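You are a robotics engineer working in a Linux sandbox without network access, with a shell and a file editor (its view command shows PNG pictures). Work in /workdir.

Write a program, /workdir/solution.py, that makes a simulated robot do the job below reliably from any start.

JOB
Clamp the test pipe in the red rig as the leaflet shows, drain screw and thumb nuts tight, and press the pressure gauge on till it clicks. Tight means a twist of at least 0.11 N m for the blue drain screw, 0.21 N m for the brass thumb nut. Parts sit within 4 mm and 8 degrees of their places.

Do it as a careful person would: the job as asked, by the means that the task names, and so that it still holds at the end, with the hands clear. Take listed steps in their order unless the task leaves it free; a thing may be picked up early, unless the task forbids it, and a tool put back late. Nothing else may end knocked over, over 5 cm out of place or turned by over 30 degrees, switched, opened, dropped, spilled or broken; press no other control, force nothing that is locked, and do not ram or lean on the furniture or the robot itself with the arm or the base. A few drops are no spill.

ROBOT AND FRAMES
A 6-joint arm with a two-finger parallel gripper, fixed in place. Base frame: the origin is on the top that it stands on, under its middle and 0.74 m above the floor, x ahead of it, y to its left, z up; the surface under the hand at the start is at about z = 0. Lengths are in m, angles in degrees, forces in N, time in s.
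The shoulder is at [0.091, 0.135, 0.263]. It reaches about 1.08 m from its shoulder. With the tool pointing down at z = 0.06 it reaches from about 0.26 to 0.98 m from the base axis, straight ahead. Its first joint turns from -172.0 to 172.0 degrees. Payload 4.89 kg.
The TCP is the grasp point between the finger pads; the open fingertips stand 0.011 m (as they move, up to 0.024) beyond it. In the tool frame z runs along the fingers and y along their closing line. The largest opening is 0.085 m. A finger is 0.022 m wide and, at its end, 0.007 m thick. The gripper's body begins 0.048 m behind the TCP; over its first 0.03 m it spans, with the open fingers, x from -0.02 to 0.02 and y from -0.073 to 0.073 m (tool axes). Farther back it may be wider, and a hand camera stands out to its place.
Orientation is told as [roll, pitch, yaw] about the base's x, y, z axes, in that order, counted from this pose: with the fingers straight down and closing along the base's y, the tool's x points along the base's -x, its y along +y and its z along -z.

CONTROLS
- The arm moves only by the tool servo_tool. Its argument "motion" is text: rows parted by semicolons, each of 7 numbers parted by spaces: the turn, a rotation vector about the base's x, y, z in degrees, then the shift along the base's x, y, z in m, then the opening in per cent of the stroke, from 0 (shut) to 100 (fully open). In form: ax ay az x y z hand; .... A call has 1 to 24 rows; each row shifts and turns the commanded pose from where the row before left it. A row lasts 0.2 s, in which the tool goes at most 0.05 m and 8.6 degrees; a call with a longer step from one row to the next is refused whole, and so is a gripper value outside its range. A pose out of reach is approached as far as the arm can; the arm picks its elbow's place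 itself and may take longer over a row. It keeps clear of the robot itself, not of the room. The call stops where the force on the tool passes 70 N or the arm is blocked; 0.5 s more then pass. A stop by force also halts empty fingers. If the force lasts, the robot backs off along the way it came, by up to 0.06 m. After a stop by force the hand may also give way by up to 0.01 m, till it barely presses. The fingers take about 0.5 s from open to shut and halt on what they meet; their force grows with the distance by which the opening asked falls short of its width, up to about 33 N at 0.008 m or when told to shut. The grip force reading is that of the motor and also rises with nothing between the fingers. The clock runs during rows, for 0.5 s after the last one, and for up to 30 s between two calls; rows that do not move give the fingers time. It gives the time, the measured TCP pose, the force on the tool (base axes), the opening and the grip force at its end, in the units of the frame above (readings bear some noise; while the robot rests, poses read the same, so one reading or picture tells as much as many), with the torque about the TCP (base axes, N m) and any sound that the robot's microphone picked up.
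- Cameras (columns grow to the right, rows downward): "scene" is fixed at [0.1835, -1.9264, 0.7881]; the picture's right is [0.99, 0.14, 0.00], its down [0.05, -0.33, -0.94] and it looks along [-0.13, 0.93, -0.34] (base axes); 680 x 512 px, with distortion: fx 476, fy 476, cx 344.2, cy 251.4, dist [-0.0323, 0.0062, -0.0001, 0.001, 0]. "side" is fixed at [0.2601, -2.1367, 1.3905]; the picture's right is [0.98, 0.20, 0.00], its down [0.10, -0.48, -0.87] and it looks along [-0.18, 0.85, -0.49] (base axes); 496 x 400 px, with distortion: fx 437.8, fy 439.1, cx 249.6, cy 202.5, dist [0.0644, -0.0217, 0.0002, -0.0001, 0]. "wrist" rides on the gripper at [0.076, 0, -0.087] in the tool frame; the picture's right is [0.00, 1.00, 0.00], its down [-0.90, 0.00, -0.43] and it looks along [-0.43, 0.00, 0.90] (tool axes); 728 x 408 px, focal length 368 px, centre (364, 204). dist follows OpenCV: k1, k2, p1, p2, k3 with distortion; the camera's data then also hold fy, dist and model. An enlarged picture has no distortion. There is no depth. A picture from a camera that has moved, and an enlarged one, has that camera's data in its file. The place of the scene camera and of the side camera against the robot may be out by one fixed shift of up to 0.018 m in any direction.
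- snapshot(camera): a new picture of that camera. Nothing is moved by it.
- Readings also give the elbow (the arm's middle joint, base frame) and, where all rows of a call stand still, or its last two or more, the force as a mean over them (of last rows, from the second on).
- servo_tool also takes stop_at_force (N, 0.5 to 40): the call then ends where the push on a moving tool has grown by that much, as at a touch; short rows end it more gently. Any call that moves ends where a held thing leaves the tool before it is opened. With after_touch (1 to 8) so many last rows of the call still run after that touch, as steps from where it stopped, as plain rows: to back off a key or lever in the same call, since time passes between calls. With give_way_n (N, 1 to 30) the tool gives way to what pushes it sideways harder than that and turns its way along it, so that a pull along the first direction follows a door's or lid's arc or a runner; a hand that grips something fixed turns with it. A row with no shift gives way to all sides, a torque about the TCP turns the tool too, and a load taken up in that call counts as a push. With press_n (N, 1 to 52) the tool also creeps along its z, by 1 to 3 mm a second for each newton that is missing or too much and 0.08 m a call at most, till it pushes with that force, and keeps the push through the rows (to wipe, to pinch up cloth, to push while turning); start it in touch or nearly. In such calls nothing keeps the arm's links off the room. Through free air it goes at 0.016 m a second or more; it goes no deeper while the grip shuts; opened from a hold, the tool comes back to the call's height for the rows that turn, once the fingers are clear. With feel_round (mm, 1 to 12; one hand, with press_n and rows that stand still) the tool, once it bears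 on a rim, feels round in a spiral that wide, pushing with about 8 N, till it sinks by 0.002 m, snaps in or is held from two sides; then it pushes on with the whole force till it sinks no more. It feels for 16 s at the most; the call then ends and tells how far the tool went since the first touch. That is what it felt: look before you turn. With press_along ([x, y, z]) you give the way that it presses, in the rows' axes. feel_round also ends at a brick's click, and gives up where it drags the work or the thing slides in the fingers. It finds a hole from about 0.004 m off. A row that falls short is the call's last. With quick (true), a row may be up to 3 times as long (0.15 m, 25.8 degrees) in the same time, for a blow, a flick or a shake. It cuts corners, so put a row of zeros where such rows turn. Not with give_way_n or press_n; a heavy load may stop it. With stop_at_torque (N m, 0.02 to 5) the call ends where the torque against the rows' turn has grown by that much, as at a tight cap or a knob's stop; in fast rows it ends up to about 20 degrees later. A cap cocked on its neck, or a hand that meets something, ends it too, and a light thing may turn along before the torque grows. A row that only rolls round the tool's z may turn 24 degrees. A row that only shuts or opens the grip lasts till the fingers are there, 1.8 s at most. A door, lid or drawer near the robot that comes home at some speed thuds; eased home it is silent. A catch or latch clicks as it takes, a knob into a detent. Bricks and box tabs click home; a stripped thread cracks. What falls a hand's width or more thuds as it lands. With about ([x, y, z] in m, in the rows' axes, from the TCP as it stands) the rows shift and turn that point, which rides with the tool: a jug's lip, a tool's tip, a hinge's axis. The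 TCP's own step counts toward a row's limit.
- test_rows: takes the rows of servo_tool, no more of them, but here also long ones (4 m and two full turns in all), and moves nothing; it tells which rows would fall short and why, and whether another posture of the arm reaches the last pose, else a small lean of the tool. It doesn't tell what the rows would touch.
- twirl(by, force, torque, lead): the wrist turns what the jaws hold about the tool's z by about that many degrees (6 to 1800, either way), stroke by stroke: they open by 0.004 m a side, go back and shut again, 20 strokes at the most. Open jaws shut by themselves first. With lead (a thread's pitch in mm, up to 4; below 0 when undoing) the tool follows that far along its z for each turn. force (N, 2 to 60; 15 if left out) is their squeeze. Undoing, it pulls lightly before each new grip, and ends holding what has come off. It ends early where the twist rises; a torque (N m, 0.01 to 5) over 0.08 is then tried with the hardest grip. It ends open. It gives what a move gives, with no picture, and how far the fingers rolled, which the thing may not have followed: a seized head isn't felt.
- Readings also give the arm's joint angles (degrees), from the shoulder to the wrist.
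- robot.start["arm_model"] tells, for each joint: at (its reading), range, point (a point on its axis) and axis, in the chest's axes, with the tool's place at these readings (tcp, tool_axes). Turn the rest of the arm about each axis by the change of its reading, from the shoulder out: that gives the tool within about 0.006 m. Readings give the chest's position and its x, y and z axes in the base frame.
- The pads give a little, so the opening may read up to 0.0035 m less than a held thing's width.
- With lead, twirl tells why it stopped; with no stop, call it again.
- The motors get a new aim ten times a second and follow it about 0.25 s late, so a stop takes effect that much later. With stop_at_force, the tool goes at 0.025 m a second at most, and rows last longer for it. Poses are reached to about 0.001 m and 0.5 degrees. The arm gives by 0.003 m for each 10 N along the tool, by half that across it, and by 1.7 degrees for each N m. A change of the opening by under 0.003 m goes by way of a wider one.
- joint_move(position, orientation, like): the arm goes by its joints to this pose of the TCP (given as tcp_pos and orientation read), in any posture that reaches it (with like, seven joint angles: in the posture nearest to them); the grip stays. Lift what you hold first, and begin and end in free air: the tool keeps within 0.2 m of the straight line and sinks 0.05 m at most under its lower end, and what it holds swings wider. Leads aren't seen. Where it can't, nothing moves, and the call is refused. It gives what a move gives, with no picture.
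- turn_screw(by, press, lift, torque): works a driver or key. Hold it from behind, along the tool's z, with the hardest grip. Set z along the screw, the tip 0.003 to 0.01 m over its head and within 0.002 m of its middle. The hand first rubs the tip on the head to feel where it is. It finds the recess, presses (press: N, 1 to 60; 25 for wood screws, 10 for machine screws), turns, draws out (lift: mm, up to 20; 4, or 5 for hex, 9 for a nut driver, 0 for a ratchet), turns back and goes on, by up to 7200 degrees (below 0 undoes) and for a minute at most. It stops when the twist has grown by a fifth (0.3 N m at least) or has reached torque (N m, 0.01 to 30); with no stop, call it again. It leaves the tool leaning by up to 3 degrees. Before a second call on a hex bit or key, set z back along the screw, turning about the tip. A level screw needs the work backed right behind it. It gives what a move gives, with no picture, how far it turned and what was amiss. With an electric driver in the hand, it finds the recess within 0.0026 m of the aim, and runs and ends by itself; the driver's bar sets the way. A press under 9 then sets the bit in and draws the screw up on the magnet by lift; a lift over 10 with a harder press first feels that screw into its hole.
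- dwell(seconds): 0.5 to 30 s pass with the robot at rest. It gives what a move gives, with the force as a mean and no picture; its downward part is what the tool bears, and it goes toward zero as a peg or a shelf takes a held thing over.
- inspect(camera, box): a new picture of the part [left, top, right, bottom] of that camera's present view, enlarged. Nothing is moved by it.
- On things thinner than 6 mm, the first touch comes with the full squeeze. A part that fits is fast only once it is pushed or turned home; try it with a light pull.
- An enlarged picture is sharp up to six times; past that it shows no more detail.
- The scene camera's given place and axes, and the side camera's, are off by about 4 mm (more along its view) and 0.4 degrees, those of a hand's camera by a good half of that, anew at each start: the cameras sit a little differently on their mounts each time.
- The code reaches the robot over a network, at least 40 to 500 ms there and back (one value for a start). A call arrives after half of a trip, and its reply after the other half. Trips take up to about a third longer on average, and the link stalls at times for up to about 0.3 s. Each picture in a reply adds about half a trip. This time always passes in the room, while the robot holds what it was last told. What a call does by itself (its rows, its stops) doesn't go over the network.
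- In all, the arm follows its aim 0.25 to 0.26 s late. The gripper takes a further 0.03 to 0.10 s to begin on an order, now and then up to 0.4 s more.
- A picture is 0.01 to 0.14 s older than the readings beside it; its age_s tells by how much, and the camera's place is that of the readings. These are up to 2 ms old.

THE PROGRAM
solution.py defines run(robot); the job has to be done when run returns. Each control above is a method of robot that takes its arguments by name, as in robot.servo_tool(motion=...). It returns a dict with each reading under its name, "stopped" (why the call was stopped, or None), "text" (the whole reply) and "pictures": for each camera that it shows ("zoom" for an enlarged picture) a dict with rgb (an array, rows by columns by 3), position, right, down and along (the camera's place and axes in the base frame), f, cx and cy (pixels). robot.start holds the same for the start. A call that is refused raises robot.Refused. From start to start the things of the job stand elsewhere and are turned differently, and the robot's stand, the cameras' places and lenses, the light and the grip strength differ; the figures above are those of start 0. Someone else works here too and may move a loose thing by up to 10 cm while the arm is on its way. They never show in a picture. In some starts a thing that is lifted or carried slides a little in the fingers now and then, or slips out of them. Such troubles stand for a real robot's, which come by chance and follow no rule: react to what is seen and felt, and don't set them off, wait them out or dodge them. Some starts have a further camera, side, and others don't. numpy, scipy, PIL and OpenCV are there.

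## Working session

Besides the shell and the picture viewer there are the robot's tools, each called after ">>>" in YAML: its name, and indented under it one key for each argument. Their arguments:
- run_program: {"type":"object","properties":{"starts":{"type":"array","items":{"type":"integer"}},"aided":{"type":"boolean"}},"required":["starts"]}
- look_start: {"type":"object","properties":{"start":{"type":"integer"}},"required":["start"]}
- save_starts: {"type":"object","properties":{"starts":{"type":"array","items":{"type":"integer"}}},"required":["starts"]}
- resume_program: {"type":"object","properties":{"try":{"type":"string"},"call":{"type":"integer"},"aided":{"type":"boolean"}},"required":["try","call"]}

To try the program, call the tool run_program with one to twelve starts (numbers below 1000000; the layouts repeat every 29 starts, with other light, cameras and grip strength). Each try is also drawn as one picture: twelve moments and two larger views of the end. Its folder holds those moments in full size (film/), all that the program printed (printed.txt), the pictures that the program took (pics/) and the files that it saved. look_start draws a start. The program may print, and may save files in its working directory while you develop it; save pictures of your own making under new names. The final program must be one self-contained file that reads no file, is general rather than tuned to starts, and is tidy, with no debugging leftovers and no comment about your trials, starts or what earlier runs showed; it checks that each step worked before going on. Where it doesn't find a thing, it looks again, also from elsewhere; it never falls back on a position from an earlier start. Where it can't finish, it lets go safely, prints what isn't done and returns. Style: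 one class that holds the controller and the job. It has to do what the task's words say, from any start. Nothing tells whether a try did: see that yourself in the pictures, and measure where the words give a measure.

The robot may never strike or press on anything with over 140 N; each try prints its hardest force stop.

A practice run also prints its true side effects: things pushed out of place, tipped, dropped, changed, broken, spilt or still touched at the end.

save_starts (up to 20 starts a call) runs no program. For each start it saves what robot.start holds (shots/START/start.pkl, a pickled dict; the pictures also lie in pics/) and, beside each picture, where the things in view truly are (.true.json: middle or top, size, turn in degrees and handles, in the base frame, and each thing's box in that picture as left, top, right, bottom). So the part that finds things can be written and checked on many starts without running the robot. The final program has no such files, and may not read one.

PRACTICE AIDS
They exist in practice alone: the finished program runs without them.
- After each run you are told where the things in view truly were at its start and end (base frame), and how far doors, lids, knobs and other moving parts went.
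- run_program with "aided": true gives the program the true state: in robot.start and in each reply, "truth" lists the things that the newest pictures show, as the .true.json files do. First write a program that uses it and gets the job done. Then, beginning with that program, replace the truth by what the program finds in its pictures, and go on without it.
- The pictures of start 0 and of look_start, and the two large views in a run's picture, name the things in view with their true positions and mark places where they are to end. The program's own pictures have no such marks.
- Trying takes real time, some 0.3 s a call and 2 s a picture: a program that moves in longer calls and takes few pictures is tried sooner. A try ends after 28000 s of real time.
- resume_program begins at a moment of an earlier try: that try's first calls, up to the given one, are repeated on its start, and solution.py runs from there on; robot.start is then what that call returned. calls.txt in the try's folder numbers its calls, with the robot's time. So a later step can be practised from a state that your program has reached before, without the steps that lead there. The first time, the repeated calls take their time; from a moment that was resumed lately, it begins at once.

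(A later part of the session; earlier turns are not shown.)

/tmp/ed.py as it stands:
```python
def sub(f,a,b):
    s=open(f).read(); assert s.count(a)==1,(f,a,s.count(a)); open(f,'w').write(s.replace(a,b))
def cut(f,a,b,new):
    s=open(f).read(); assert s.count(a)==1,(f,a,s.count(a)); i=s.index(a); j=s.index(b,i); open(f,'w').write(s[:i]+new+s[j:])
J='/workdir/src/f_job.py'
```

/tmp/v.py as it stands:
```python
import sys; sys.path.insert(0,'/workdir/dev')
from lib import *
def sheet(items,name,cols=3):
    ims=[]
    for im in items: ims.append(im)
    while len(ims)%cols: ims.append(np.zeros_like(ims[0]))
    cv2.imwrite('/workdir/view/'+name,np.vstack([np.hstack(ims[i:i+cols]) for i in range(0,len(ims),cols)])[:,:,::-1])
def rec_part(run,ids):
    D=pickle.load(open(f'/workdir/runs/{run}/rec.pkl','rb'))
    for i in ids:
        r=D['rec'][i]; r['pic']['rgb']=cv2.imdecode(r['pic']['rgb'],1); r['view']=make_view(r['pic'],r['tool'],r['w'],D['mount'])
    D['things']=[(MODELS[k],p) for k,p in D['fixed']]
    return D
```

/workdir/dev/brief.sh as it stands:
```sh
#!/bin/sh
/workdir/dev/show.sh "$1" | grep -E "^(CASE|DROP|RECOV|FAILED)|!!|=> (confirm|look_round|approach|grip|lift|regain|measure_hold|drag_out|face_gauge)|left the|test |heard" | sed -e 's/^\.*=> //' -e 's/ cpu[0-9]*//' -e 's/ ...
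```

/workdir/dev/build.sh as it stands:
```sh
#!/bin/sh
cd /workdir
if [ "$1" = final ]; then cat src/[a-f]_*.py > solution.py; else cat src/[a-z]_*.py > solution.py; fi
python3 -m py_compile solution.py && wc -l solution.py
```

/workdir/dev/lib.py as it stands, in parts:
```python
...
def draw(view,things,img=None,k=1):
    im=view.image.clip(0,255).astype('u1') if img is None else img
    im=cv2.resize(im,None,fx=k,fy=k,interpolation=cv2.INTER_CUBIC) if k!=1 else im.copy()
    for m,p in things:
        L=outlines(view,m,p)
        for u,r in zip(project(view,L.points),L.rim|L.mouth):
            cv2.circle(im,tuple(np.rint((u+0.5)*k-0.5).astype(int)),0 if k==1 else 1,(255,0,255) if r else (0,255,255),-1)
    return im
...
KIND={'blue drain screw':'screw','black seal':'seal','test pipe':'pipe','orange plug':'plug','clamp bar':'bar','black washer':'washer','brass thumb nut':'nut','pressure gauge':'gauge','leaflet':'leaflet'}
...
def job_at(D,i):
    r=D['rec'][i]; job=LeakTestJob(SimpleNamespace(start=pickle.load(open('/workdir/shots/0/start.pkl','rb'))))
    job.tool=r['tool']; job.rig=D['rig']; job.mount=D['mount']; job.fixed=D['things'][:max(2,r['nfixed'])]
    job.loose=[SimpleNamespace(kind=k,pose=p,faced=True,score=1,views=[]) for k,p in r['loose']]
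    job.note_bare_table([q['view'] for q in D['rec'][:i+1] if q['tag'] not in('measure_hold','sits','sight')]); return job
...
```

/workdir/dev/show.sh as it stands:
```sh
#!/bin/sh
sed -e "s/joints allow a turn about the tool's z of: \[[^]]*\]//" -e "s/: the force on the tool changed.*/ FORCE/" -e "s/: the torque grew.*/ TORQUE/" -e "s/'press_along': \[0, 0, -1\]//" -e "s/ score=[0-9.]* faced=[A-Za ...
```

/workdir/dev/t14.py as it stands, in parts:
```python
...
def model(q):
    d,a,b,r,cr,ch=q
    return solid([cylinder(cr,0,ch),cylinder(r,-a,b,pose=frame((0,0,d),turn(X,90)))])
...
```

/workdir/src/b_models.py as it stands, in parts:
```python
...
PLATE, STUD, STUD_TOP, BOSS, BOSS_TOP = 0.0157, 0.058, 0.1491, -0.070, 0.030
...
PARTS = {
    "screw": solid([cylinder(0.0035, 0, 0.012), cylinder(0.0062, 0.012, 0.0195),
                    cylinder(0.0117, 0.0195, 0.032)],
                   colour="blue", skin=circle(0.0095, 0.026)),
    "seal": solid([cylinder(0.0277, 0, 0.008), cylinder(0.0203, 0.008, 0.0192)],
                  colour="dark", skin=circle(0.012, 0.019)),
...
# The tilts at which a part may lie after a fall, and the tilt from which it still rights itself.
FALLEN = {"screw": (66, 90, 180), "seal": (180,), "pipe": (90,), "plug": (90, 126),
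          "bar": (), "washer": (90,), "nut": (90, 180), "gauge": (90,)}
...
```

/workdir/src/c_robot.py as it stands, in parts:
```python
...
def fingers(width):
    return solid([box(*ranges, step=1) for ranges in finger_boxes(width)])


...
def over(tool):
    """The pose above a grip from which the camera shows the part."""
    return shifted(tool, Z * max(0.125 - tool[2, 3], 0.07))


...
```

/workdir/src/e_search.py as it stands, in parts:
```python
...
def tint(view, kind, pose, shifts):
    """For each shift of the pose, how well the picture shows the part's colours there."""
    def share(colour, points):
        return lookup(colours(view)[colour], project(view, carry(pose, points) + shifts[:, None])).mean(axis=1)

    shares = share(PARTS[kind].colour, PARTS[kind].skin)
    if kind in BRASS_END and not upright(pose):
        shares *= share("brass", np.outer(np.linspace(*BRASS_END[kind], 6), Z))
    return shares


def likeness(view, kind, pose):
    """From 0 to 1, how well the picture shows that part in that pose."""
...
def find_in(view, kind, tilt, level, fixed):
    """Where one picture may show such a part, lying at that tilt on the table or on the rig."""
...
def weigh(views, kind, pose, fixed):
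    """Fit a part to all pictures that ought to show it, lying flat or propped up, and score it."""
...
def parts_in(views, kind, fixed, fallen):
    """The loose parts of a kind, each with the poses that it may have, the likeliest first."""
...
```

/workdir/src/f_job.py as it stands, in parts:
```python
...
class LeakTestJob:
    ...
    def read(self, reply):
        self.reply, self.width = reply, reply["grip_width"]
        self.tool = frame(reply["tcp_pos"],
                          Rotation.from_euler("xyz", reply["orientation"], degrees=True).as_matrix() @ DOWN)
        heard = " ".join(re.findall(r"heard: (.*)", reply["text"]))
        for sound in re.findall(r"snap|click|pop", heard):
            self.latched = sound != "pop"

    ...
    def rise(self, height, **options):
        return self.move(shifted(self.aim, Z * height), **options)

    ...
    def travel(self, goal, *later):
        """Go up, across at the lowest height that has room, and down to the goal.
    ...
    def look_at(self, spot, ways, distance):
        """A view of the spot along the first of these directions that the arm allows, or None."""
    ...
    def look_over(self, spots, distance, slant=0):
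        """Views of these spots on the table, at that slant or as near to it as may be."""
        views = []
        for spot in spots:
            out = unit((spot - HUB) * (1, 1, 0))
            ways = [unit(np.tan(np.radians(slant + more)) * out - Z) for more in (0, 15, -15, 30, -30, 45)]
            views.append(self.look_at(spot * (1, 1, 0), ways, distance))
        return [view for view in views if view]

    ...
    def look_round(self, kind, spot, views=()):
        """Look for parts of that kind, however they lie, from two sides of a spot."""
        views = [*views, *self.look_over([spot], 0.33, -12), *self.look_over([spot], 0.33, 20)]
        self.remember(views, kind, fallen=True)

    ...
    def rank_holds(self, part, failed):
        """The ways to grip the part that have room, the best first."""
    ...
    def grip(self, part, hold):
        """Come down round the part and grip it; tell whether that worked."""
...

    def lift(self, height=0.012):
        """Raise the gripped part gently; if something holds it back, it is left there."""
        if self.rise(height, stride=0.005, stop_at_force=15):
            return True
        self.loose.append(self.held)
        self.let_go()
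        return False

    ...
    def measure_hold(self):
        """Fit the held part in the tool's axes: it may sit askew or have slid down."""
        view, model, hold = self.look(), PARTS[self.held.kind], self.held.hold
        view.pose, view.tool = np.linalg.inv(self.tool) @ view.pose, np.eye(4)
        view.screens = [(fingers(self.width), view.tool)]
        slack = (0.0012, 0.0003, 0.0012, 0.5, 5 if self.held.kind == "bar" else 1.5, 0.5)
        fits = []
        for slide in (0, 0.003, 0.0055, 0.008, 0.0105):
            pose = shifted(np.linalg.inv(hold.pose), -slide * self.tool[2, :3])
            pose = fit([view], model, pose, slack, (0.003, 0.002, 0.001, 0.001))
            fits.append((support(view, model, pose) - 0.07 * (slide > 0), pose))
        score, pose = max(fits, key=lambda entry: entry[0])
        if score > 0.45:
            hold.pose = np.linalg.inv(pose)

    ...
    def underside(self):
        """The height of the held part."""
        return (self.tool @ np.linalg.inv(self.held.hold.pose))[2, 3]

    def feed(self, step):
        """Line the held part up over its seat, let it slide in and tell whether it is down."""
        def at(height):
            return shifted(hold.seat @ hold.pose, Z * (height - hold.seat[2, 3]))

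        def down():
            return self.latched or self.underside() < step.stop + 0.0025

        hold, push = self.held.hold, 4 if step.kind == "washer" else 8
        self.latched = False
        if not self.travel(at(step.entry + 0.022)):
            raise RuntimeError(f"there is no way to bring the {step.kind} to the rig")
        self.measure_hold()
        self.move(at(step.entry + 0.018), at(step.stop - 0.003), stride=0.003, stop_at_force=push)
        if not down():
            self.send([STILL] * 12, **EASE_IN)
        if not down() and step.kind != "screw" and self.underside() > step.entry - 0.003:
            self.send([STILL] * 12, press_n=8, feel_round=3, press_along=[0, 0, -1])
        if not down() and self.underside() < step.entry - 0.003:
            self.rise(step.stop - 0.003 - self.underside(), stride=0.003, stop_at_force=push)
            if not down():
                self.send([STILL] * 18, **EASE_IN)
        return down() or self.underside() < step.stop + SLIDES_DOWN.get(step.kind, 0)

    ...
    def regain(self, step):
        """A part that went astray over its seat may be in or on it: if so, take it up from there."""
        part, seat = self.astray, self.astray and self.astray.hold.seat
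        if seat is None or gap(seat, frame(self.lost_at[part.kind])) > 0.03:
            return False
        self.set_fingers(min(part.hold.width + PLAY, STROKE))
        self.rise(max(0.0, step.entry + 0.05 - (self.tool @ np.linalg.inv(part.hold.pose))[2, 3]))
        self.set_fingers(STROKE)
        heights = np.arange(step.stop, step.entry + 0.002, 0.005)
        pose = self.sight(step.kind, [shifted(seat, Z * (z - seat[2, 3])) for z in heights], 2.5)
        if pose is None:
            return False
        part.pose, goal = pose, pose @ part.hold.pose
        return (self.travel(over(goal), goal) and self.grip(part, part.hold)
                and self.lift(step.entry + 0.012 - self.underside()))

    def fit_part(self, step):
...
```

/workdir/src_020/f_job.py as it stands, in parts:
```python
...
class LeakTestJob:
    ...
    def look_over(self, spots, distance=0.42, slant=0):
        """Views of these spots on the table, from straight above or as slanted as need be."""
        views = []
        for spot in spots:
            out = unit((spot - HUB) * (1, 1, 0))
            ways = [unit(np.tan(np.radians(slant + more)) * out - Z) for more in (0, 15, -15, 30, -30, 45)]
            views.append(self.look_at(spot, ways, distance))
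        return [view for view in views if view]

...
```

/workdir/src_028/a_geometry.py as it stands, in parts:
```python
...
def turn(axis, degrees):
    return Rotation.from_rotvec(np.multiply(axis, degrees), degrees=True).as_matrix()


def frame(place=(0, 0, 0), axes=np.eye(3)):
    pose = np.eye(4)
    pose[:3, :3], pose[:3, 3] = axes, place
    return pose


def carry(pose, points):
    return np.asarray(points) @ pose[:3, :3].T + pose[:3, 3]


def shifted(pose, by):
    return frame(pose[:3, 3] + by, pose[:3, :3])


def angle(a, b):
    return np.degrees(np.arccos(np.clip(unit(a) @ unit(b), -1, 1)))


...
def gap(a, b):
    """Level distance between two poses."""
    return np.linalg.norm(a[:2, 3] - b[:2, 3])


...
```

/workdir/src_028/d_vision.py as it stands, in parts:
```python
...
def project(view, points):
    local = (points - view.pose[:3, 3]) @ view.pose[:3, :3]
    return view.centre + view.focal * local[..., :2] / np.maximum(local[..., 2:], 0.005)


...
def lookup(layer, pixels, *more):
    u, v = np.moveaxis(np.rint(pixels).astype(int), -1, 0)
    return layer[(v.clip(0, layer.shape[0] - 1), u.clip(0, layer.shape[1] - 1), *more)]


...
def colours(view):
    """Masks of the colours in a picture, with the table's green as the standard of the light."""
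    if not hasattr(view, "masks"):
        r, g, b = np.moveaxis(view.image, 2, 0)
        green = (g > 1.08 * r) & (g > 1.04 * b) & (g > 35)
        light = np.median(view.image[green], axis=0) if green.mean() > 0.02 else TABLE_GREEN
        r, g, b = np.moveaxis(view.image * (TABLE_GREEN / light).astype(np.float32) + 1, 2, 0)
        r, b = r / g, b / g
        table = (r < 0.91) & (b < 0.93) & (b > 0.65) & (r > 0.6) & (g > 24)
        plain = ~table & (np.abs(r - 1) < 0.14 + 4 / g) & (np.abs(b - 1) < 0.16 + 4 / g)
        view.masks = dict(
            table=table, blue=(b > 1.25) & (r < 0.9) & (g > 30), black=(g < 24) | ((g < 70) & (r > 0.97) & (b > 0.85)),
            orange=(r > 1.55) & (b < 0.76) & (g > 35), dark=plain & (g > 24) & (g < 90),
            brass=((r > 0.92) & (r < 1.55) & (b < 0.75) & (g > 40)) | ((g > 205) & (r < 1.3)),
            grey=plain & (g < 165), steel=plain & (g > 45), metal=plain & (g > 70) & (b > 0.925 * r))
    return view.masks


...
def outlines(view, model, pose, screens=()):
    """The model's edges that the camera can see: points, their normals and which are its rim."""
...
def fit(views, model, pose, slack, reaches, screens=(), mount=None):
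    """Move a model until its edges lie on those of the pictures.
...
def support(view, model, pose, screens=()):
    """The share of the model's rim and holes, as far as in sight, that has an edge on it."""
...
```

```bash
cd /workdir && export OMP_NUM_THREADS=1 OPENBLAS_NUM_THREADS=1 && cat > /tmp/c.py <<'E'
exec(open('/tmp/v.py').read())
D=rec_part('030_start17',range(84,104)); ims=[]
pose=frame((0.3197,-0.458,0.1398),turn(Y,180))
for i in range(86,104):
    r=D['rec'][i]; v=r['view']; fixed=D['things'][:r['nfixed']]
    p=fit([v],PARTS['nut'],pose,(0.01,0.01,0.0002,0.1,0.1,10),(0.003,0.002,0.001))
    L=outlines(v,PARTS['nut'],p); 
    print(i,r['tag'],p[:3,3],'like %.2f sup %.2f tint %.2f share %.2f'%(likeness(v,'nut',p),support(v,PARTS['nut'],p),tint(v,'nut',p,np.zeros((1,3)))[0],L.share), outlines(v,PARTS['nut'],p,fixed).share)
    if r['tag']=='confirm' or i in (87,88): ims.append(draw(v,[(PARTS['nut'],p)]))
sheet(ims[:4],'s.png',2)
E
python3 /tmp/c.py
```

```text
86 look_at [ 0.319  -0.4582  0.1398] like 0.57 sup 0.92 tint 0.92 share 1.00 1.0
87 look_at [ 0.3188 -0.4588  0.1398] like 0.45 sup 0.86 tint 1.00 share 1.00 0.9387755102040817
88 look_at [ 0.3194 -0.4586  0.1398] like 0.58 sup 0.88 tint 1.00 share 1.00 1.0
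89 look_at [ 0.3192 -0.4581  0.1398] like 0.54 sup 0.86 tint 0.92 share 1.00 1.0
90 look_at [ 0.3194 -0.4583  0.1398] like 0.00 sup 0.69 tint 0.25 share 0.25 0.1320754716981132
91 look_at [ 0.3192 -0.4589  0.1398] like 0.61 sup 0.92 tint 1.00 share 1.00 0.9387755102040817
92 look_at [ 0.319  -0.4579  0.1398] like 0.54 sup 0.86 tint 0.92 share 1.00 1.0
93 look_at [ 0.3191 -0.4577  0.1398] like 0.00 sup 0.64 tint 0.17 share 0.26 0.1320754716981132
94 look_at [ 0.3193 -0.4589  0.1398] like 0.50 sup 0.84 tint 0.92 share 1.00 0.9591836734693877
95 look_at [ 0.3192 -0.458   0.1398] like 0.59 sup 0.94 tint 0.92 share 1.00 1.0
96 look_at [ 0.3192 -0.4585  0.1398] like 0.59 sup 0.90 tint 1.00 share 1.00 0.9615384615384616
97 look_at [ 0.3192 -0.458   0.1398] like 0.52 sup 0.84 tint 0.92 share 1.00 1.0
98 look_at [ 0.32   -0.459   0.1398] like 0.39 sup 0.86 tint 0.67 share 1.00 0.9591836734693877
99 look_at [ 0.319  -0.4588  0.1398] like 0.46 sup 0.94 tint 0.92 share 1.00 1.0
100 look_at [ 0.3187 -0.4592  0.1398] like 0.46 sup 0.78 tint 0.83 share 1.00 0.8775510204081632
101 look_at [ 0.3188 -0.4584  0.1398] like 0.74 sup 0.88 tint 1.00 share 1.00 1.0
102 look_at [ 0.3197 -0.458   0.1398] like 0.00 sup 0.00 tint 0.00 share 0.00 0.0
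103 look_at [ 0.3197 -0.458   0.1398] like 0.00 sup 0.00 tint 0.00 share 0.00 0.0
```

```bash
cd /workdir && python3 - <<'E'
exec(open('/tmp/ed.py').read())
sub(J,'''        return (self.travel(over(goal), goal) and self.grip(part, part.hold)
                and self.lift(step.entry + 0.012 - self.underside()))
''','''        if not (self.travel(over(goal), goal) and self.grip(part, part.hold)):
            return False
        self.rise(step.entry + 0.012 - self.underside(), stride=0.005, stop_at_force=10)
        return True
''')
sub(J,'''        """A part that went astray over its seat may be in or on it: if so, take it up from there."""''','''        """A part that went astray over its seat may be in or on it: if so, grip it there and
        draw it out, unless it is fast."""''')
sub(J,'''        self.latched = False
        if not self.travel(at(step.entry + 0.022)):''','''        if gap(self.tool, at(0)) < 0.01 and self.underside() < step.entry:
            return down()
        self.latched = False
        if not self.travel(at(step.entry + 0.022)):''')
sub(J,'''        for slide in (0, 0.003, 0.0055, 0.008, 0.0105):''','''        for slide in np.arange(0, max(0.011, 0.4 * model.corners[:, 2].max()), 0.0027):''')
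sub(J,'''        """Views of these spots on the table, at that slant or as near to it as may be."""''','''        """Views of these spots from above, at that slant or as near to it as may be."""''')
sub(J,'''self.look_at(spot * (1, 1, 0), ways, distance))''','''self.look_at(spot, ways, distance))''')
sub(J,'''        views = [*views, *self.look_over([spot], 0.33, -12), *self.look_over([spot], 0.33, 20)]
''','''        spots = [spot * (1, 1, 0)]
        views = [*views, *self.look_over(spots, 0.33, -12), *self.look_over(spots, 0.33, 20)]
''')
sub(J,'''    def lift(self, height=0.012):''','''    def lift(self):''')
sub(J,'''        if self.rise(height, stride=0.005, stop_at_force=15):''','''        if self.rise(0.012, stride=0.005, stop_at_force=15):''')
sub(J,'tries=5','tries=8')
E
export OMP_NUM_THREADS=1 OPENBLAS_NUM_THREADS=1; cat > /tmp/c.py <<'E'
exec(open('/tmp/v.py').read())
# measure_hold offline over all records: compare new slide range with truth
import collections
def measure(r,mount):
    view=r['view']; kind,hp=r['held']; model=PARTS[kind]
    view.pose, view.tool = np.linalg.inv(r['tool']) @ view.pose, np.eye(4)
    view.screens=[(fingers(r['w']),view.tool)]
    slack=(0.0012,0.0003,0.0012,0.5,5 if kind=='bar' else 1.5,0.5); fits=[]
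    for slide in np.arange(0,max(0.011,0.4*model.corners[:,2].max()),0.0027):
        pose=shifted(np.linalg.inv(hp),-slide*r['tool'][2,:3]); pose=fit([view],model,pose,slack,(0.003,0.002,0.001,0.001))
        fits.append((support(view,model,pose)-0.07*(slide>0),slide,pose))
    return max(fits,key=lambda e:e[0])
out=collections.defaultdict(list)
for run in [r.split('/')[-1] for r in sorted(glob.glob('/workdir/runs/028_start*')+glob.glob('/workdir/runs/030_start*')+glob.glob('/workdir/runs/026_start*'))]:
    D=rec_part(run,[]); ids=[i for i,r in enumerate(D['rec']) if r['tag']=='measure_hold' and r['held'][0] in('pipe','gauge','plug','screw')]
    D=rec_part(run,ids)
    for i in ids:
        r=D['rec'][i]; s,slide,p=measure(r,D['mount']); kind=r['held'][0]
        mid=carry(r['tool']@p,Z*PARTS[kind].corners[:,2].max()/2)
        T=[t for t in r['truth'] if KIND.get(t['name'])==kind]
        if T: out[kind].append((round(1e3*(mid[2]-T[0]['centre'][2]),1),round(s,2),round(slide*1e3),run))
for k,v in out.items(): v.sort(); print(k,len(v),'median',np.median([a[0] for a in v]),v[:2],v[-2:],'slid',[a[:3] for a in v if a[2]>0])
E
timeout 570 python3 /tmp/c.py | sed 's/np.float64//g'
```

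```text
screw 36 median -0.7 [((-3.9), (0.67), 5, '028_start34'), ((-3.6), (0.59), 3, '030_start22')] [((0.7), (0.88), 0, '026_start25'), ((1.8), (0.84), 0, '026_start0')] slid [((-3.9), (0.67), 5), ((-3.6), (0.59), 3), ((-2.9), (0.69), 3), ((-2.2), (0.63), 3), ((-2.1), (0.87), 3)]
pipe 35 median 0.0 [((-1.5), (0.91), 0, '026_start3'), ((-0.9), (0.98), 0, '026_start10')] [((0.9), (0.94), 0, '028_start33'), ((1.4), (0.88), 16, '030_start9')] slid [((0.1), (0.77), 19), ((0.1), (0.91), 24), ((1.4), (0.88), 16)]
plug 30 median -0.95 [((-4.0), (0.47), 0, '030_start14'), ((-3.4), (0.7), 3, '030_start17')] [((0.1), (0.89), 0, '030_start22'), ((3.0), (0.86), 3, '028_start34')] slid [((-3.4), (0.7), 3), ((-2.7), (0.65), 5), ((-2.3), (0.86), 3), ((3.0), (0.86), 3)]
gauge 22 median -0.1 [((-1.0), (0.79), 0, '028_start26'), ((-1.0), (0.83), 3, '026_start10')] [((0.6), (0.88), 0, '026_start25'), ((4.5), (0.65), 0, '026_start18')] slid [((-1.0), (0.83), 3)]
```

```bash
cd /workdir && dev/build.sh; tail -1 solution.py
```

```text
1698 solution.py
MODE = "seat"
```

>>> run_program:
  starts: [1,25,9,17,12,19]
  aided: true

```text
start 1: the program ran to its end; ended at 978 s after 575 calls; force stops 0; side effects: none; picture: runs/031_start1/film.png
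truly, at the start (base frame, m): black seal middle [0.505, -0.531, 0.01], turned 86.0 degrees; test pipe middle [0.203, -0.365, 0.04], turned 78.0 degrees; orange plug middle [0.114, -0.306, 0.026], turned 93.0 degrees; clamp bar middle [0.551, -0.414, 0.012], turned 152.0 degrees; black washer middle [0.627, -0.576, 0.004], turned -73.0 degrees; black washer middle [0.443, -0.264, 0.004], turned -41.0 degrees; blue drain screw middle [0.296, -0.371, 0.017], turned 80.0 degrees; brass thumb nut middle [0.268, -0.575, 0.008], turned -20.0 degrees; brass thumb nut middle [0.286, -0.728, 0.008], turned -127.0 degrees; pressure gauge middle [0.411, -0.371, 0.043], turned -120.0 degrees; leaflet middle [0.595, -0.218, 0.133], turned -44.0 degrees
truly, at the end (base frame, m): black seal middle [0.361, -0.445, 0.026], turned 70.0 degrees; test pipe middle [0.36, -0.445, 0.064], turned 107.0 degrees; orange plug middle [0.361, -0.445, 0.118], turned 91.0 degrees; clamp bar middle [0.361, -0.445, 0.118], turned 134.0 degrees; black washer middle [0.32, -0.404, 0.128], turned -124.0 degrees; black washer middle [0.401, -0.486, 0.128], turned -133.0 degrees; blue drain screw middle [0.311, -0.495, 0.036], turned -18.0 degrees; brass thumb nut middle [0.32, -0.404, 0.14], turned 45.0 degrees; brass thumb nut middle [0.402, -0.486, 0.14], turned 138.0 degrees; pressure gauge middle [0.361, -0.445, 0.169], turned -45.0 degrees; leaflet middle [0.595, -0.218, 0.133], turned -44.0 degrees
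Trying again, as the screw has left the fingers.
screw: tight at 0.31 N m
Trying again, as the seal has left the fingers.
Trying again, as the plug has left the fingers.
Trying again, as the plug doesn't slide in.
Trying again, as the bar has left the fingers.
Trying again, as the washer has left the fingers.
Trying again, as the washer has left the fingers.
Trying again, as the nut has left the fingers.
Trying again, as the nut doesn't enter its thread.
nut: tight at 0.29 and 0.32 N m
Trying again, as the gauge has left the fingers.
The pipe is clamped and the gauge is on.
calls 575 pictures 71 t 977.9 cpu 89 MB 405

start 25: the program ran to its end; ended at 1145 s after 829 calls; force stops 0; side effects: none; picture: runs/031_start25/film.png
truly, at the start (base frame, m): black seal middle [0.621, -0.182, 0.01], turned 177.0 degrees; test pipe middle [0.328, -0.098, 0.04], turned 155.0 degrees; orange plug middle [0.421, 0.044, 0.026], turned -125.0 degrees; clamp bar middle [0.764, 0.045, 0.006], turned -49.0 degrees; black washer middle [0.514, -0.253, 0.004], turned 86.0 degrees; blue drain screw middle [0.329, -0.28, 0.017], turned -173.0 degrees; brass thumb nut middle [0.81, -0.136, 0.008], turned -26.0 degrees; brass thumb nut middle [0.587, -0.268, 0.008], turned 35.0 degrees; pressure gauge middle [1.009, 0.037, 0.039], turned 120.0 degrees; leaflet middle [0.627, 0.255, 0.133], turned 0.0 degrees
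truly, at the end (base frame, m): black seal middle [0.621, -0.182, 0.01], turned 177.0 degrees; test pipe middle [0.328, -0.098, 0.04], turned 155.0 degrees; orange plug middle [0.421, 0.044, 0.026], turned -125.0 degrees; clamp bar middle [0.764, 0.045, 0.006], turned -49.0 degrees; black washer middle [0.514, -0.253, 0.004], turned 86.0 degrees; black washer middle [0.421, -0.07, 0.004], turned -52.0 degrees; blue drain screw middle [0.555, -0.121, 0.032], turned 66.0 degrees; brass thumb nut middle [0.81, -0.136, 0.008], turned -26.0 degrees; brass thumb nut middle [0.587, -0.268, 0.008], turned 35.0 degrees; pressure gauge middle [1.009, 0.037, 0.039], turned 120.0 degrees
Trying again, as the screw has left the fingers.
Trying again, as no screw is to be found within reach.
Trying again, as no screw is to be found within reach.
Trying again, as no screw is to be found within reach.
Trying again, as no screw is to be found within reach.
Trying again, as no screw is to be found within reach.
Trying again, as no screw is to be found within reach.
Stopped, as no screw is to be found within reach. Not done: screw, seal, pipe, plug, bar, washer, nut, gauge.
calls 829 pictures 259 t 1144.6 cpu 194 MB 438

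start 9: the program ran to its end; ended at 1155 s after 599 calls; force stops 0; side effects: none; picture: runs/031_start9/film.png
truly, at the start (base frame, m): black seal middle [0.405, -0.154, 0.01], turned -23.0 degrees; test pipe middle [0.303, -0.27, 0.04], turned 140.0 degrees; orange plug middle [0.439, -0.302, 0.026], turned 141.0 degrees; clamp bar middle [0.65, -0.438, 0.006], turned 142.0 degrees; black washer middle [0.498, -0.346, 0.004], turned -66.0 degrees; black washer middle [0.662, -0.359, 0.004], turned 159.0 degrees; blue drain screw middle [0.392, 0.062, 0.017], turned -5.0 degrees; brass thumb nut middle [0.79, -0.251, 0.008], turned 9.0 degrees; brass thumb nut middle [0.864, -0.377, 0.008], turned 31.0 degrees; pressure gauge middle [0.612, -0.496, 0.039], turned -15.0 degrees; leaflet middle [0.726, 0.034, 0.133], turned -52.0 degrees
truly, at the end (base frame, m): black seal middle [0.573, -0.233, 0.026], turned -132.0 degrees; test pipe middle [0.574, -0.233, 0.064], turned 137.0 degrees; orange plug middle [0.573, -0.233, 0.118], turned 156.0 degrees; clamp bar middle [0.573, -0.234, 0.118], turned 135.0 degrees; black washer middle [0.532, -0.192, 0.128], turned -134.0 degrees; black washer middle [0.613, -0.274, 0.128], turned 134.0 degrees; blue drain screw middle [0.523, -0.283, 0.036], turned -180.0 degrees; brass thumb nut middle [0.614, -0.274, 0.14], turned -154.0 degrees; brass thumb nut middle [0.532, -0.192, 0.14], turned 154.0 degrees; pressure gauge middle [0.573, -0.233, 0.169], turned -45.0 degrees; leaflet middle [0.726, 0.034, 0.133], turned -52.0 degrees
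Trying again, as the screw has left the fingers.
screw: tight at 0.23 N m
Trying again, as the seal has left the fingers.
Trying again, as the pipe has left the fingers.
Trying again, as the plug has left the fingers.
Trying again, as the bar has left the fingers.
Trying again, as the washer has left the fingers.
Trying again, as the nut has left the fingers.
Trying again, as the nut has left the fingers.
Trying again, as the nut has left the fingers.
nut: tight at 0.27 and 0.34 N m
Trying again, as the gauge has left the fingers.
The pipe is clamped and the gauge is on.
calls 599 pictures 80 t 1154.7 cpu 92 MB 328

start 17: the program ran to its end; ended at 1144 s after 635 calls; force stops 0; side effects: none; picture: runs/031_start17/film.png
truly, at the start (base frame, m): black seal middle [0.497, -0.565, 0.01], turned -17.0 degrees; test pipe middle [0.342, -0.706, 0.04], turned -157.0 degrees; orange plug middle [0.222, -0.645, 0.026], turned -157.0 degrees; clamp bar middle [0.155, -0.375, 0.012], turned 106.0 degrees; black washer middle [0.435, -0.205, 0.004], turned -159.0 degrees; black washer middle [0.302, -0.617, 0.004], turned -63.0 degrees; blue drain screw middle [0.259, -0.822, 0.017], turned -155.0 degrees; brass thumb nut middle [0.185, -0.12, 0.008], turned 31.0 degrees; brass thumb nut middle [0.459, -0.39, 0.008], turned 133.0 degrees; pressure gauge middle [0.275, -0.278, 0.039], turned -85.0 degrees; leaflet middle [-0.002, -0.505, 0.133], turned 92.0 degrees
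truly, at the end (base frame, m): black seal middle [0.31, -0.48, 0.026], turned -2.0 degrees; test pipe middle [0.31, -0.479, 0.064], turned 178.0 degrees; orange plug middle [0.31, -0.48, 0.118], turned -137.0 degrees; clamp bar middle [0.311, -0.48, 0.117], turned 90.0 degrees; black washer middle [0.311, -0.538, 0.127], turned -125.0 degrees; black washer middle [0.31, -0.421, 0.127], turned 106.0 degrees; blue drain screw middle [0.38, -0.48, 0.036], turned 29.0 degrees; brass thumb nut middle [0.31, -0.422, 0.139], turned 66.0 degrees; brass thumb nut middle [0.31, -0.538, 0.139], turned -24.0 degrees; pressure gauge middle [0.31, -0.48, 0.168], turned 91.0 degrees; leaflet middle [-0.002, -0.505, 0.133], turned 92.0 degrees
Trying again, as the screw has left the fingers.
screw: tight at 0.19 N m
Trying again, as the seal has left the fingers.
Trying again, as the pipe has left the fingers.
Trying again, as the plug has left the fingers.
Trying again, as the washer has left the fingers.
Trying again, as the washer has left the fingers.
Trying again, as the nut has left the fingers.
Trying again, as the nut has left the fingers.
Trying again, as the nut has left the fingers.
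nut: tight at 0.27 and 0.28 N m
The pipe is clamped and the gauge is on.
calls 635 pictures 75 t 1143.9 cpu 94 MB 344

start 12: the program ran to its end; ended at 961 s after 559 calls; force stops 0; side effects: none; picture: runs/031_start12/film.png
truly, at the start (base frame, m): black seal middle [0.125, -0.424, 0.01], turned -155.0 degrees; test pipe middle [0.091, -0.288, 0.04], turned 153.0 degrees; orange plug middle [0.241, -0.271, 0.026], turned -8.0 degrees; clamp bar middle [0.41, -0.361, 0.017], turned 173.0 degrees; black washer middle [0.364, -0.687, 0.004], turned 160.0 degrees; black washer middle [0.589, -0.497, 0.004], turned -27.0 degrees; blue drain screw middle [0.291, -0.214, 0.017], turned 158.0 degrees; brass thumb nut middle [0.244, -0.376, 0.008], turned 50.0 degrees; brass thumb nut middle [0.519, -0.527, 0.008], turned 105.0 degrees; pressure gauge middle [0.443, -0.612, 0.039], turned 120.0 degrees; leaflet middle [0.506, -0.208, 0.133], turned -46.0 degrees
truly, at the end (base frame, m): black seal middle [0.325, -0.481, 0.026], turned 64.0 degrees; test pipe middle [0.324, -0.481, 0.064], turned 8.0 degrees; orange plug middle [0.325, -0.481, 0.118], turned 121.0 degrees; clamp bar middle [0.326, -0.48, 0.118], turned 135.0 degrees; black washer middle [0.285, -0.44, 0.128], turned 146.0 degrees; black washer middle [0.366, -0.522, 0.128], turned -32.0 degrees; blue drain screw middle [0.276, -0.53, 0.036], turned -10.0 degrees; brass thumb nut middle [0.284, -0.44, 0.14], turned 103.0 degrees; brass thumb nut middle [0.366, -0.522, 0.14], turned 129.0 degrees; pressure gauge middle [0.325, -0.481, 0.169], turned -44.0 degrees; leaflet middle [0.506, -0.208, 0.133], turned -46.0 degrees
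Trying again, as the screw has left the fingers.
screw: tight at 0.29 N m
Trying again, as the seal has left the fingers.
Trying again, as the plug has left the fingers.
Trying again, as the washer has left the fingers.
Trying again, as the nut has left the fingers.
Trying again, as the nut has left the fingers.
nut: tight at 0.26 and 0.42 N m
Trying again, as the gauge has left the fingers.
The pipe is clamped and the gauge is on.
calls 559 pictures 64 t 961.0 cpu 81 MB 324

start 19: the program ran to its end; ended at 843 s after 509 calls; force stops 0; side effects: none; picture: runs/031_start19/film.png
truly, at the start (base frame, m): black seal middle [0.567, 0.047, 0.01], turned -124.0 degrees; test pipe middle [0.485, -0.211, 0.04], turned 155.0 degrees; orange plug middle [0.663, -0.113, 0.026], turned -44.0 degrees; clamp bar middle [0.7, -0.515, 0.006], turned -128.0 degrees; black washer middle [0.73, -0.566, 0.004], turned 144.0 degrees; black washer middle [0.575, -0.188, 0.004], turned 104.0 degrees; blue drain screw middle [0.732, -0.136, 0.017], turned 111.0 degrees; brass thumb nut middle [0.664, -0.645, 0.008], turned -62.0 degrees; brass thumb nut middle [0.568, -0.458, 0.008], turned -170.0 degrees; pressure gauge middle [0.793, -0.534, 0.039], turned -14.0 degrees
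truly, at the end (base frame, m): black seal middle [0.644, -0.304, 0.026], turned 81.0 degrees; test pipe middle [0.643, -0.305, 0.064], turned 133.0 degrees; orange plug middle [0.643, -0.304, 0.118], turned -55.0 degrees; clamp bar middle [0.643, -0.303, 0.118], turned -45.0 degrees; black washer middle [0.603, -0.263, 0.128], turned 98.0 degrees; black washer middle [0.684, -0.345, 0.128], turned 104.0 degrees; blue drain screw middle [0.594, -0.354, 0.036], turned 4.0 degrees; brass thumb nut middle [0.684, -0.345, 0.14], turned -101.0 degrees; brass thumb nut middle [0.602, -0.263, 0.14], turned -28.0 degrees; pressure gauge middle [0.643, -0.304, 0.169], turned -45.0 degrees; leaflet middle [0.871, -0.079, 0.133], turned -46.0 degrees
Trying again, as the screw has left the fingers.
screw: tight at 0.27 N m
Trying again, as the plug has left the fingers.
Trying again, as the plug doesn't slide in.
Trying again, as the bar has left the fingers.
Trying again, as the washer has left the fingers.
Trying again, as the washer has left the fingers.
Trying again, as the nut has left the fingers.
Trying again, as the nut has left the fingers.
nut: tight at 0.26 and 0.28 N m
Trying again, as the gauge has left the fingers.
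The pipe is clamped and the gauge is on.
calls 509 pictures 57 t 843.4 cpu 62 MB 307
```

```bash
cd /workdir && export OMP_NUM_THREADS=1 OPENBLAS_NUM_THREADS=1 && dev/brief.sh runs/031_start25/log.txt 170 | grep -A16 "DROP screw"; grep -A60 "DROP screw" runs/031_start25/log.txt | grep "look " | head -10 | tr '\n' ' '; cat > /tmp/c.py <<'E'
exec(open('/tmp/v.py').read())
D=rec_part('031_start25',range(11,22))
sheet([cv2.resize(D['rec'][i]['pic']['rgb'],None,fx=0.8,fy=0.8) for i in range(12,18)],'s.png')
E
python3 /tmp/c.py
```

```text
DROP screw
..!! feed RuntimeError(the screw has left the fingers)
.!! fit_part RuntimeError(the screw has left the fingers)
regain False
look_round None TRUE [((555 -121 32) 66 104)]
look_round None TRUE [((555 -121 32) 66 104)]
look_round None TRUE [((555 -121 32) 66 104)]
look_round None TRUE [((555 -121 32) 66 104)]
look_round None TRUE [((555 -121 32) 66 104)]
look_round None TRUE [((555 -121 32) 66 104)]
look_round None TRUE [((555 -121 32) 66 104)]
 #130 test would fall short: row 15 16 17 18 (row 15: the arm would meet the robots body; short by 0.007 m and 5 degrees; no clear posture reaches the last pose from here
 #131 test would fall short: row 16 17 18 19 (row 16: the arm would meet the robots body; short by 0.007 m and 6 degrees; no clear posture reaches the last pose from here
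 #132 test would fall short: row 14 15 16 17 (row 14: the arm would meet the robots body; short by 0.011 m and 3 degrees; no clear posture reaches the last pose from here
look_round None TRUE [((555 -121 32) 66 104)]
look_round None TRUE [((555 -121 32) 66 104)]
look_round None TRUE [((555 -121 32) 66 104)]
    #74 look 21 sight     #78 look 22 look_at     #81 look 23 look_at     #84 look 24 look_at     #87 look 25 look_at     #90 look 26 look_at     #93 look 27 look_at     #96 look 28 look_at     #99 look 29 look_at     #102 look 30 look_at 
```

View /workdir/view/s.png

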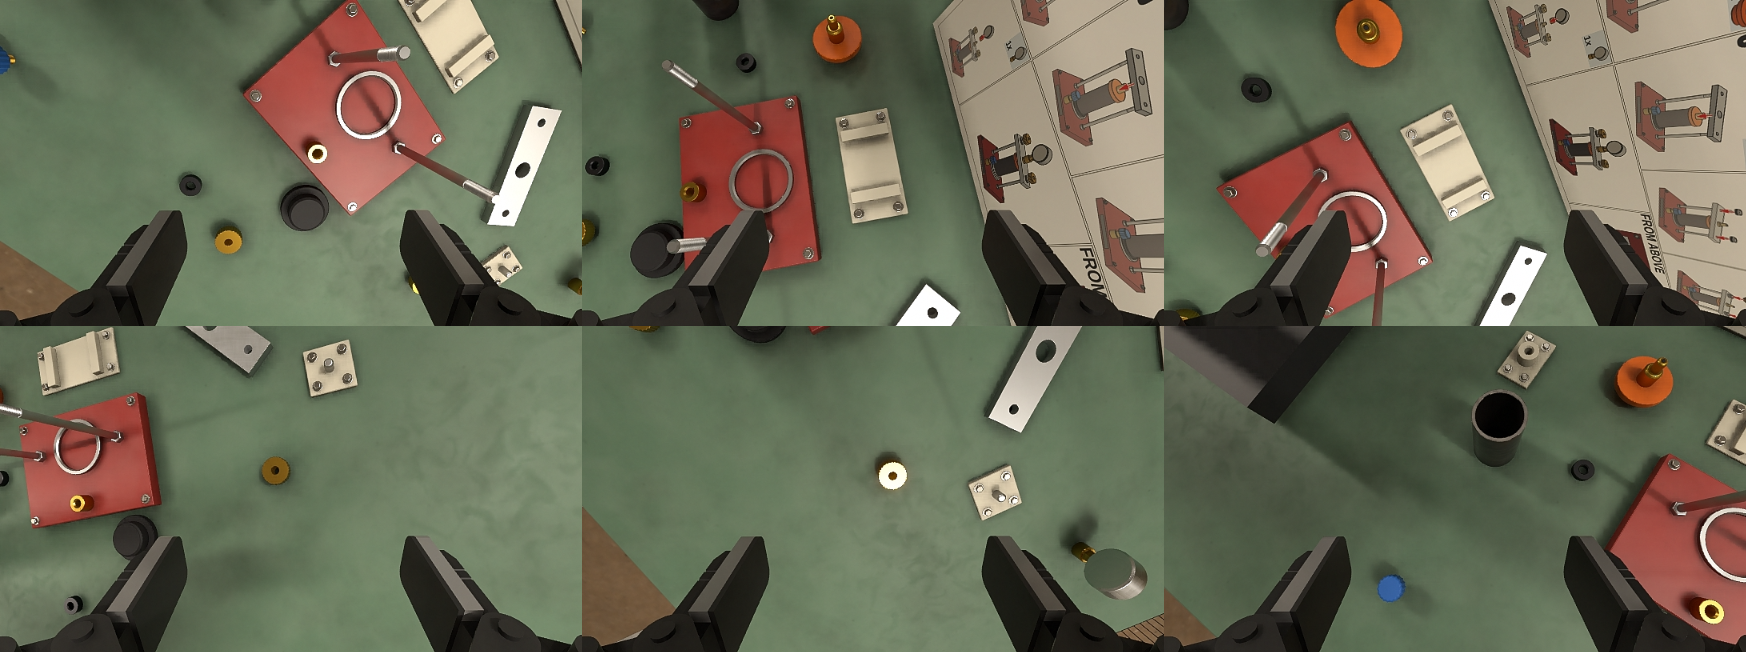

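```bash
cd /workdir && export OMP_NUM_THREADS=1 OPENBLAS_NUM_THREADS=1 && grep -E "look [0-9]+ |^survey|!! survey|^\.*look_round" runs/031_start25/log.txt | head -24 | cut -c1-80 | tr '\n' ';'; cat > /tmp/c.py <<'E'
exec(open('/tmp/v.py').read())
D=rec_part('031_start25',range(21,28)); ims=[]
for i in range(21,27):
    v=D['rec'][i]['view']; u=project(v,np.array([[0.555,-0.121,0.032]]))[0].astype(int)
    im=cv2.copyMakeBorder(D['rec'][i]['pic']['rgb'],100,100,100,100,0); ims.append(cv2.resize(im[u[1]+40:u[1]+160,u[0]+30:u[0]+170],None,fx=3,fy=3,interpolation=cv2.INTER_CUBIC))
sheet(ims,'s.png')
V=[D['rec'][i]['view'] for i in (25,26)]; fixed=D['things'][:2]
for tilt in (0,66,90,104,120,180):
  for level in (PLATE,):
    seen=[f for v in V for f in find_in(v,'screw',tilt,level,fixed)]
    print(tilt,[(f.pose[:3,3],round(f.score,2)) for f in seen],[(round(w.score,2),round(angle(w.pose[:3,2],Z))) for w in (weigh(V,'screw',f.pose,fixed) for f in seen)])
E
python3 /tmp/c.py | sed 's/np.float64//g'
```

```text
survey;    #3 look 0 locate_rig;    #5 look 1 survey;    #7 look 2 survey;    #9 look 3 survey;    #11 look 4 survey;    #15 look 5 look_at;    #18 look 6 look_at;    #21 look 7 look_at;    #24 look 8 look_at;.look_round gauge (570.2 -60.8 -0.0);    #27 look 9 look_at;    #30 look 10 look_at;.look_round gauge (570.2 -160.8 -0.0);    #33 look 11 look_at;    #36 look 12 look_at;.look_round gauge (570.3 59.2 -0.0);    #39 look 13 look_at;    #42 look 14 look_at;.look_round gauge (820.2 -160.8 -0.0);    #45 look 15 look_at;    #48 look 16 look_at;.look_round gauge (320.2 -160.7 -0.0);    #51 look 17 look_at;0 [(array([ 0.5543, -0.118 ,  0.0157]), (0.32))] [((0.12), 2)]
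66 [] []
90 [(array([ 0.5631, -0.1344,  0.0275]), (0.33))] [((0.19), 97)]
104 [(array([ 0.564 , -0.1357,  0.0349]), (0.42))] [((0.19), 104)]
120 [(array([ 0.564 , -0.1337,  0.0419]), (0.33))] [((0.17), 112)]
180 [] []
```

View /workdir/view/s.png

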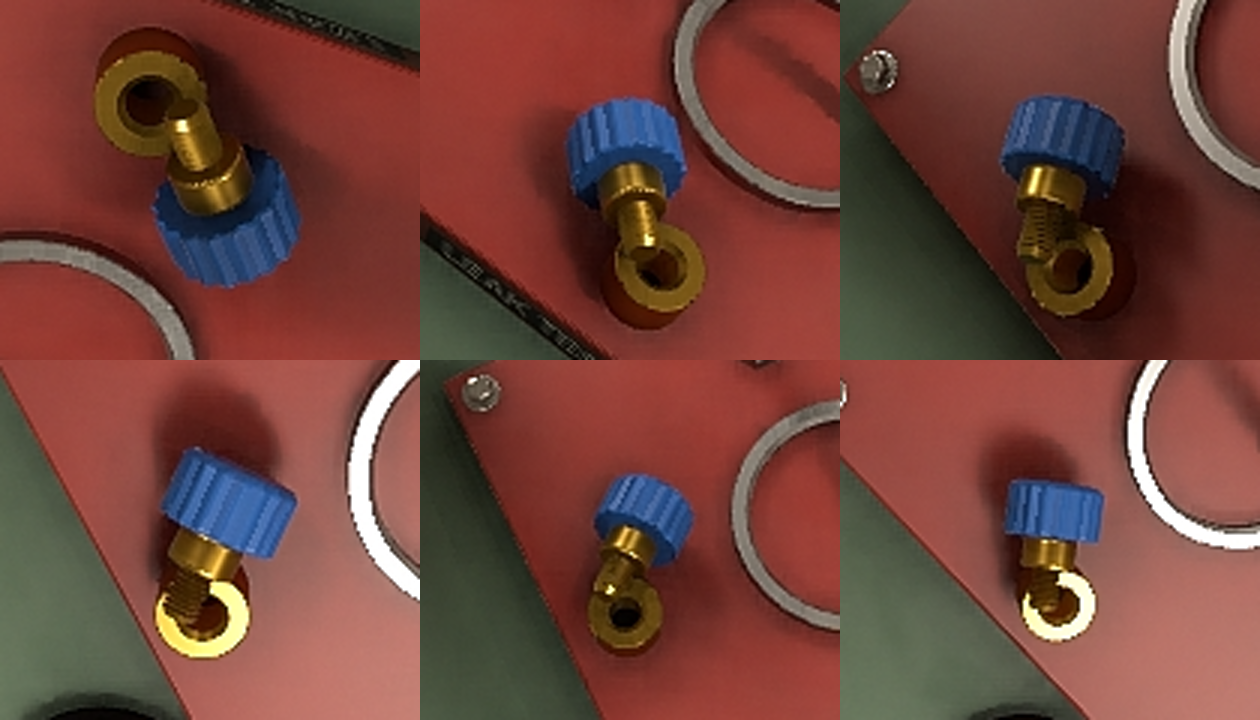

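```bash
cd /workdir && export OMP_NUM_THREADS=1 OPENBLAS_NUM_THREADS=1 && cat > /tmp/c.py <<'E'
exec(open('/tmp/v.py').read())
D=rec_part('031_start25',range(21,33)); fixed=D['things'][:2]
V=[D['rec'][i]['view'] for i in range(22,33)]
f=[f for v in V[3:5] for f in find_in(v,'screw',104,PLATE,fixed)][0]; p=weigh(V[:5],'screw',f.pose,fixed).pose; print(p[:3,3],angle(p[:3,2],Z))
M=PARTS['screw']
for v in V:
    m=colours(v); ax=project(v,carry(p,np.outer(np.linspace(0.003,0.014,6),Z)))
    print('like %.2f sup %.2f blue %.2f brass %.2f'%(likeness(v,'screw',p),support(v,M,p),lookup(m['blue'],project(v,carry(p,M.skin))).mean(),lookup(m['brass'],ax).mean()), lookup(v.image,ax).astype(int).tolist())
E
python3 /tmp/c.py | sed 's/np.float64//g'
```

```text
[ 0.5655 -0.1349  0.0349] 103.99464324896984
like 0.36 sup 0.63 blue 0.75 brass 1.00 [[94, 64, 16], [97, 65, 7], [93, 63, 9], [88, 59, 6], [81, 53, 7], [74, 46, 6]]
like 0.23 sup 0.60 blue 0.75 brass 0.67 [[105, 77, 27], [76, 53, 13], [55, 34, 7], [56, 36, 10], [53, 31, 7], [108, 78, 36]]
like 0.15 sup 0.61 blue 1.00 brass 0.33 [[67, 39, 5], [60, 33, 2], [61, 34, 2], [70, 41, 5], [128, 92, 25], [120, 83, 18]]
like 0.45 sup 0.73 blue 0.83 brass 1.00 [[133, 111, 44], [98, 71, 20], [87, 61, 15], [95, 67, 19], [96, 68, 25], [102, 71, 22]]
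like 0.13 sup 0.54 blue 1.00 brass 0.33 [[73, 42, 3], [65, 35, 1], [61, 34, 3], [59, 31, 1], [123, 87, 21], [158, 115, 38]]
like 0.29 sup 0.63 blue 0.75 brass 0.83 [[91, 66, 12], [91, 64, 10], [83, 55, 9], [104, 73, 19], [92, 63, 17], [65, 37, 5]]
like 0.11 sup 0.42 blue 1.00 brass 0.33 [[83, 51, 6], [64, 35, 2], [62, 35, 2], [59, 31, 4], [125, 90, 30], [176, 133, 47]]
like 0.42 sup 0.66 blue 1.00 brass 0.83 [[72, 47, 11], [65, 42, 6], [55, 34, 6], [49, 29, 2], [216, 200, 112], [187, 142, 54]]
like 0.00 sup 0.38 blue 0.42 brass 0.67 [[37, 33, 26], [69, 49, 32], [61, 44, 23], [155, 124, 64], [187, 154, 68], [178, 162, 114]]
like 0.22 sup 0.52 blue 0.67 brass 1.00 [[68, 44, 7], [87, 60, 16], [82, 55, 7], [75, 50, 4], [73, 48, 3], [75, 49, 5]]
like 0.00 sup 0.00 blue 0.00 brass 0.00 [[96, 41, 35], [69, 24, 18], [69, 24, 18], [69, 24, 18], [69, 24, 18], [69, 24, 18]]
```

```bash
cd /workdir && export OMP_NUM_THREADS=1 OPENBLAS_NUM_THREADS=1 && python3 - <<'E'
exec(open('/tmp/ed.py').read())
V='/workdir/src/d_vision.py'; S='/workdir/src/e_search.py'; B='/workdir/src/b_models.py'
import glob
def find(t): return [f for f in glob.glob('/workdir/src/[a-f]*.py') if t in open(f).read()][0]
a='''        view.masks = dict(
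            table=table, blue=(b > 1.25) & (r < 0.9) & (g > 30), black=(g < 24) | ((g < 70) & (r > 0.97) & (b > 0.85)),
            orange=(r > 1.55) & (b < 0.76) & (g > 35), dark=plain & (g > 24) & (g < 90),
            brass=((r > 0.92) & (r < 1.55) & (b < 0.75) & (g > 40)) | ((g > 205) & (r < 1.3)),
            grey=plain & (g < 165), steel=plain & (g > 45), metal=plain & (g > 70) & (b > 0.925 * r))
'''
sub(find(a),a,'''        brass = ((r > 0.92) & (r < 1.55) & (b < 0.75) & (g > 40)) | ((g > 205) & (r < 1.3))
        view.masks = dict(
            table=table, brass=brass, shaded_brass=brass | ((r > 0.92) & (r < 2.1) & (b < 0.35)),
            blue=(b > 1.25) & (r < 0.9) & (g > 30), orange=(r > 1.55) & (b < 0.76) & (g > 35),
            black=(g < 24) | ((g < 70) & (r > 0.97) & (b > 0.85)), dark=plain & (g > 24) & (g < 90),
            grey=plain & (g < 165), steel=plain & (g > 45), metal=plain & (g > 70) & (b > 0.925 * r))
''')
a='shares *= share("brass",'; sub(find(a),a,'shares *= share("shaded_brass",')
E
cat > /tmp/c.py <<'E'
exec(open('/tmp/v.py').read())
D=rec_part('031_start25',range(21,33)); fixed=D['things'][:2]
for ids in ((25,26),(27,28),(22,23)):
  V=[D['rec'][i]['view'] for i in ids]
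  P=parts_in(V,'screw',fixed,True); print([(p.pose[:3,3],round(angle(p.pose[:3,2],Z)),round(p.score,2)) for p in P])
  if P:
    job=job_at(rec_part('031_start25',range(0,33)),26); job.loose.append(P[0]); P[0].faced=True
    o=job.rank_holds(P[0],[]); print(len(o),[(round(h.cost,2),round(angle((P[0].pose@h.pose)[:3,2],-Z))) for h in o[:4]])
E
python3 /tmp/c.py | sed 's/np.float64//g'
```

```text
[(array([ 0.5677, -0.1346,  0.0275]), 90, (0.28))]
8 [((18.08), 10), ((18.41), 0), ((19.36), 20), ((19.75), 20)]
[(array([ 0.5672, -0.1332,  0.029 ]), 89, (0.27))]
10 [((16.17), 0), ((17.84), 10), ((19.12), 20), ((19.37), 0)]
[]
```

```bash
cd /workdir && sed -i 's/FALLEN = {"screw": (66, 90, 180),/FALLEN = {"screw": (66, 90, 105, 180),/' src/b_models.py && grep -n 'FALLEN = ' src/*.py && python3 - <<'E'
t=open('/workdir/src/z_dev.py').read()
assert t.rstrip().endswith('MODE = "seat"')
open('/workdir/src/z_dev.py','w').write(t.rstrip()[:-len('"seat"')]+'"job"\n')
E
dev/build.sh final; awk 'length>120{print FILENAME": "FNR": "length}' solution.py; awk 'length>110' solution.py | wc -l; python3 -m pyflakes solution.py 2>&1 | head; python3 - <<'E'
import ast,re
t=open('/workdir/solution.py').read(); m=ast.parse(t)
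names=set()
for n in ast.walk(m):
    if isinstance(n,(ast.FunctionDef,ast.ClassDef)): names.add(n.name)
for n in m.body:
    if isinstance(n,ast.Assign):
        for x in ast.walk(n.targets[0]):
            if isinstance(x,ast.Name): names.add(x.id)
    if isinstance(n,(ast.Import,ast.ImportFrom)):
        for a in n.names: names.add(a.asname or a.name)
print([n for n in names if len(re.findall(r'\b'+n+r'\b',t))<2])
print(re.findall(r'.*(?:truth|open\(|pickle|start \d|trial).*',t))
E
```

```text
src/b_models.py:42:FALLEN = {"screw": (66, 90, 105, 180), "seal": (180,), "pipe": (90,), "plug": (90, 126),
1584 solution.py
solution.py: 1099: 128
21
python3.13: No module named pyflakes
['__init__']
[]
```

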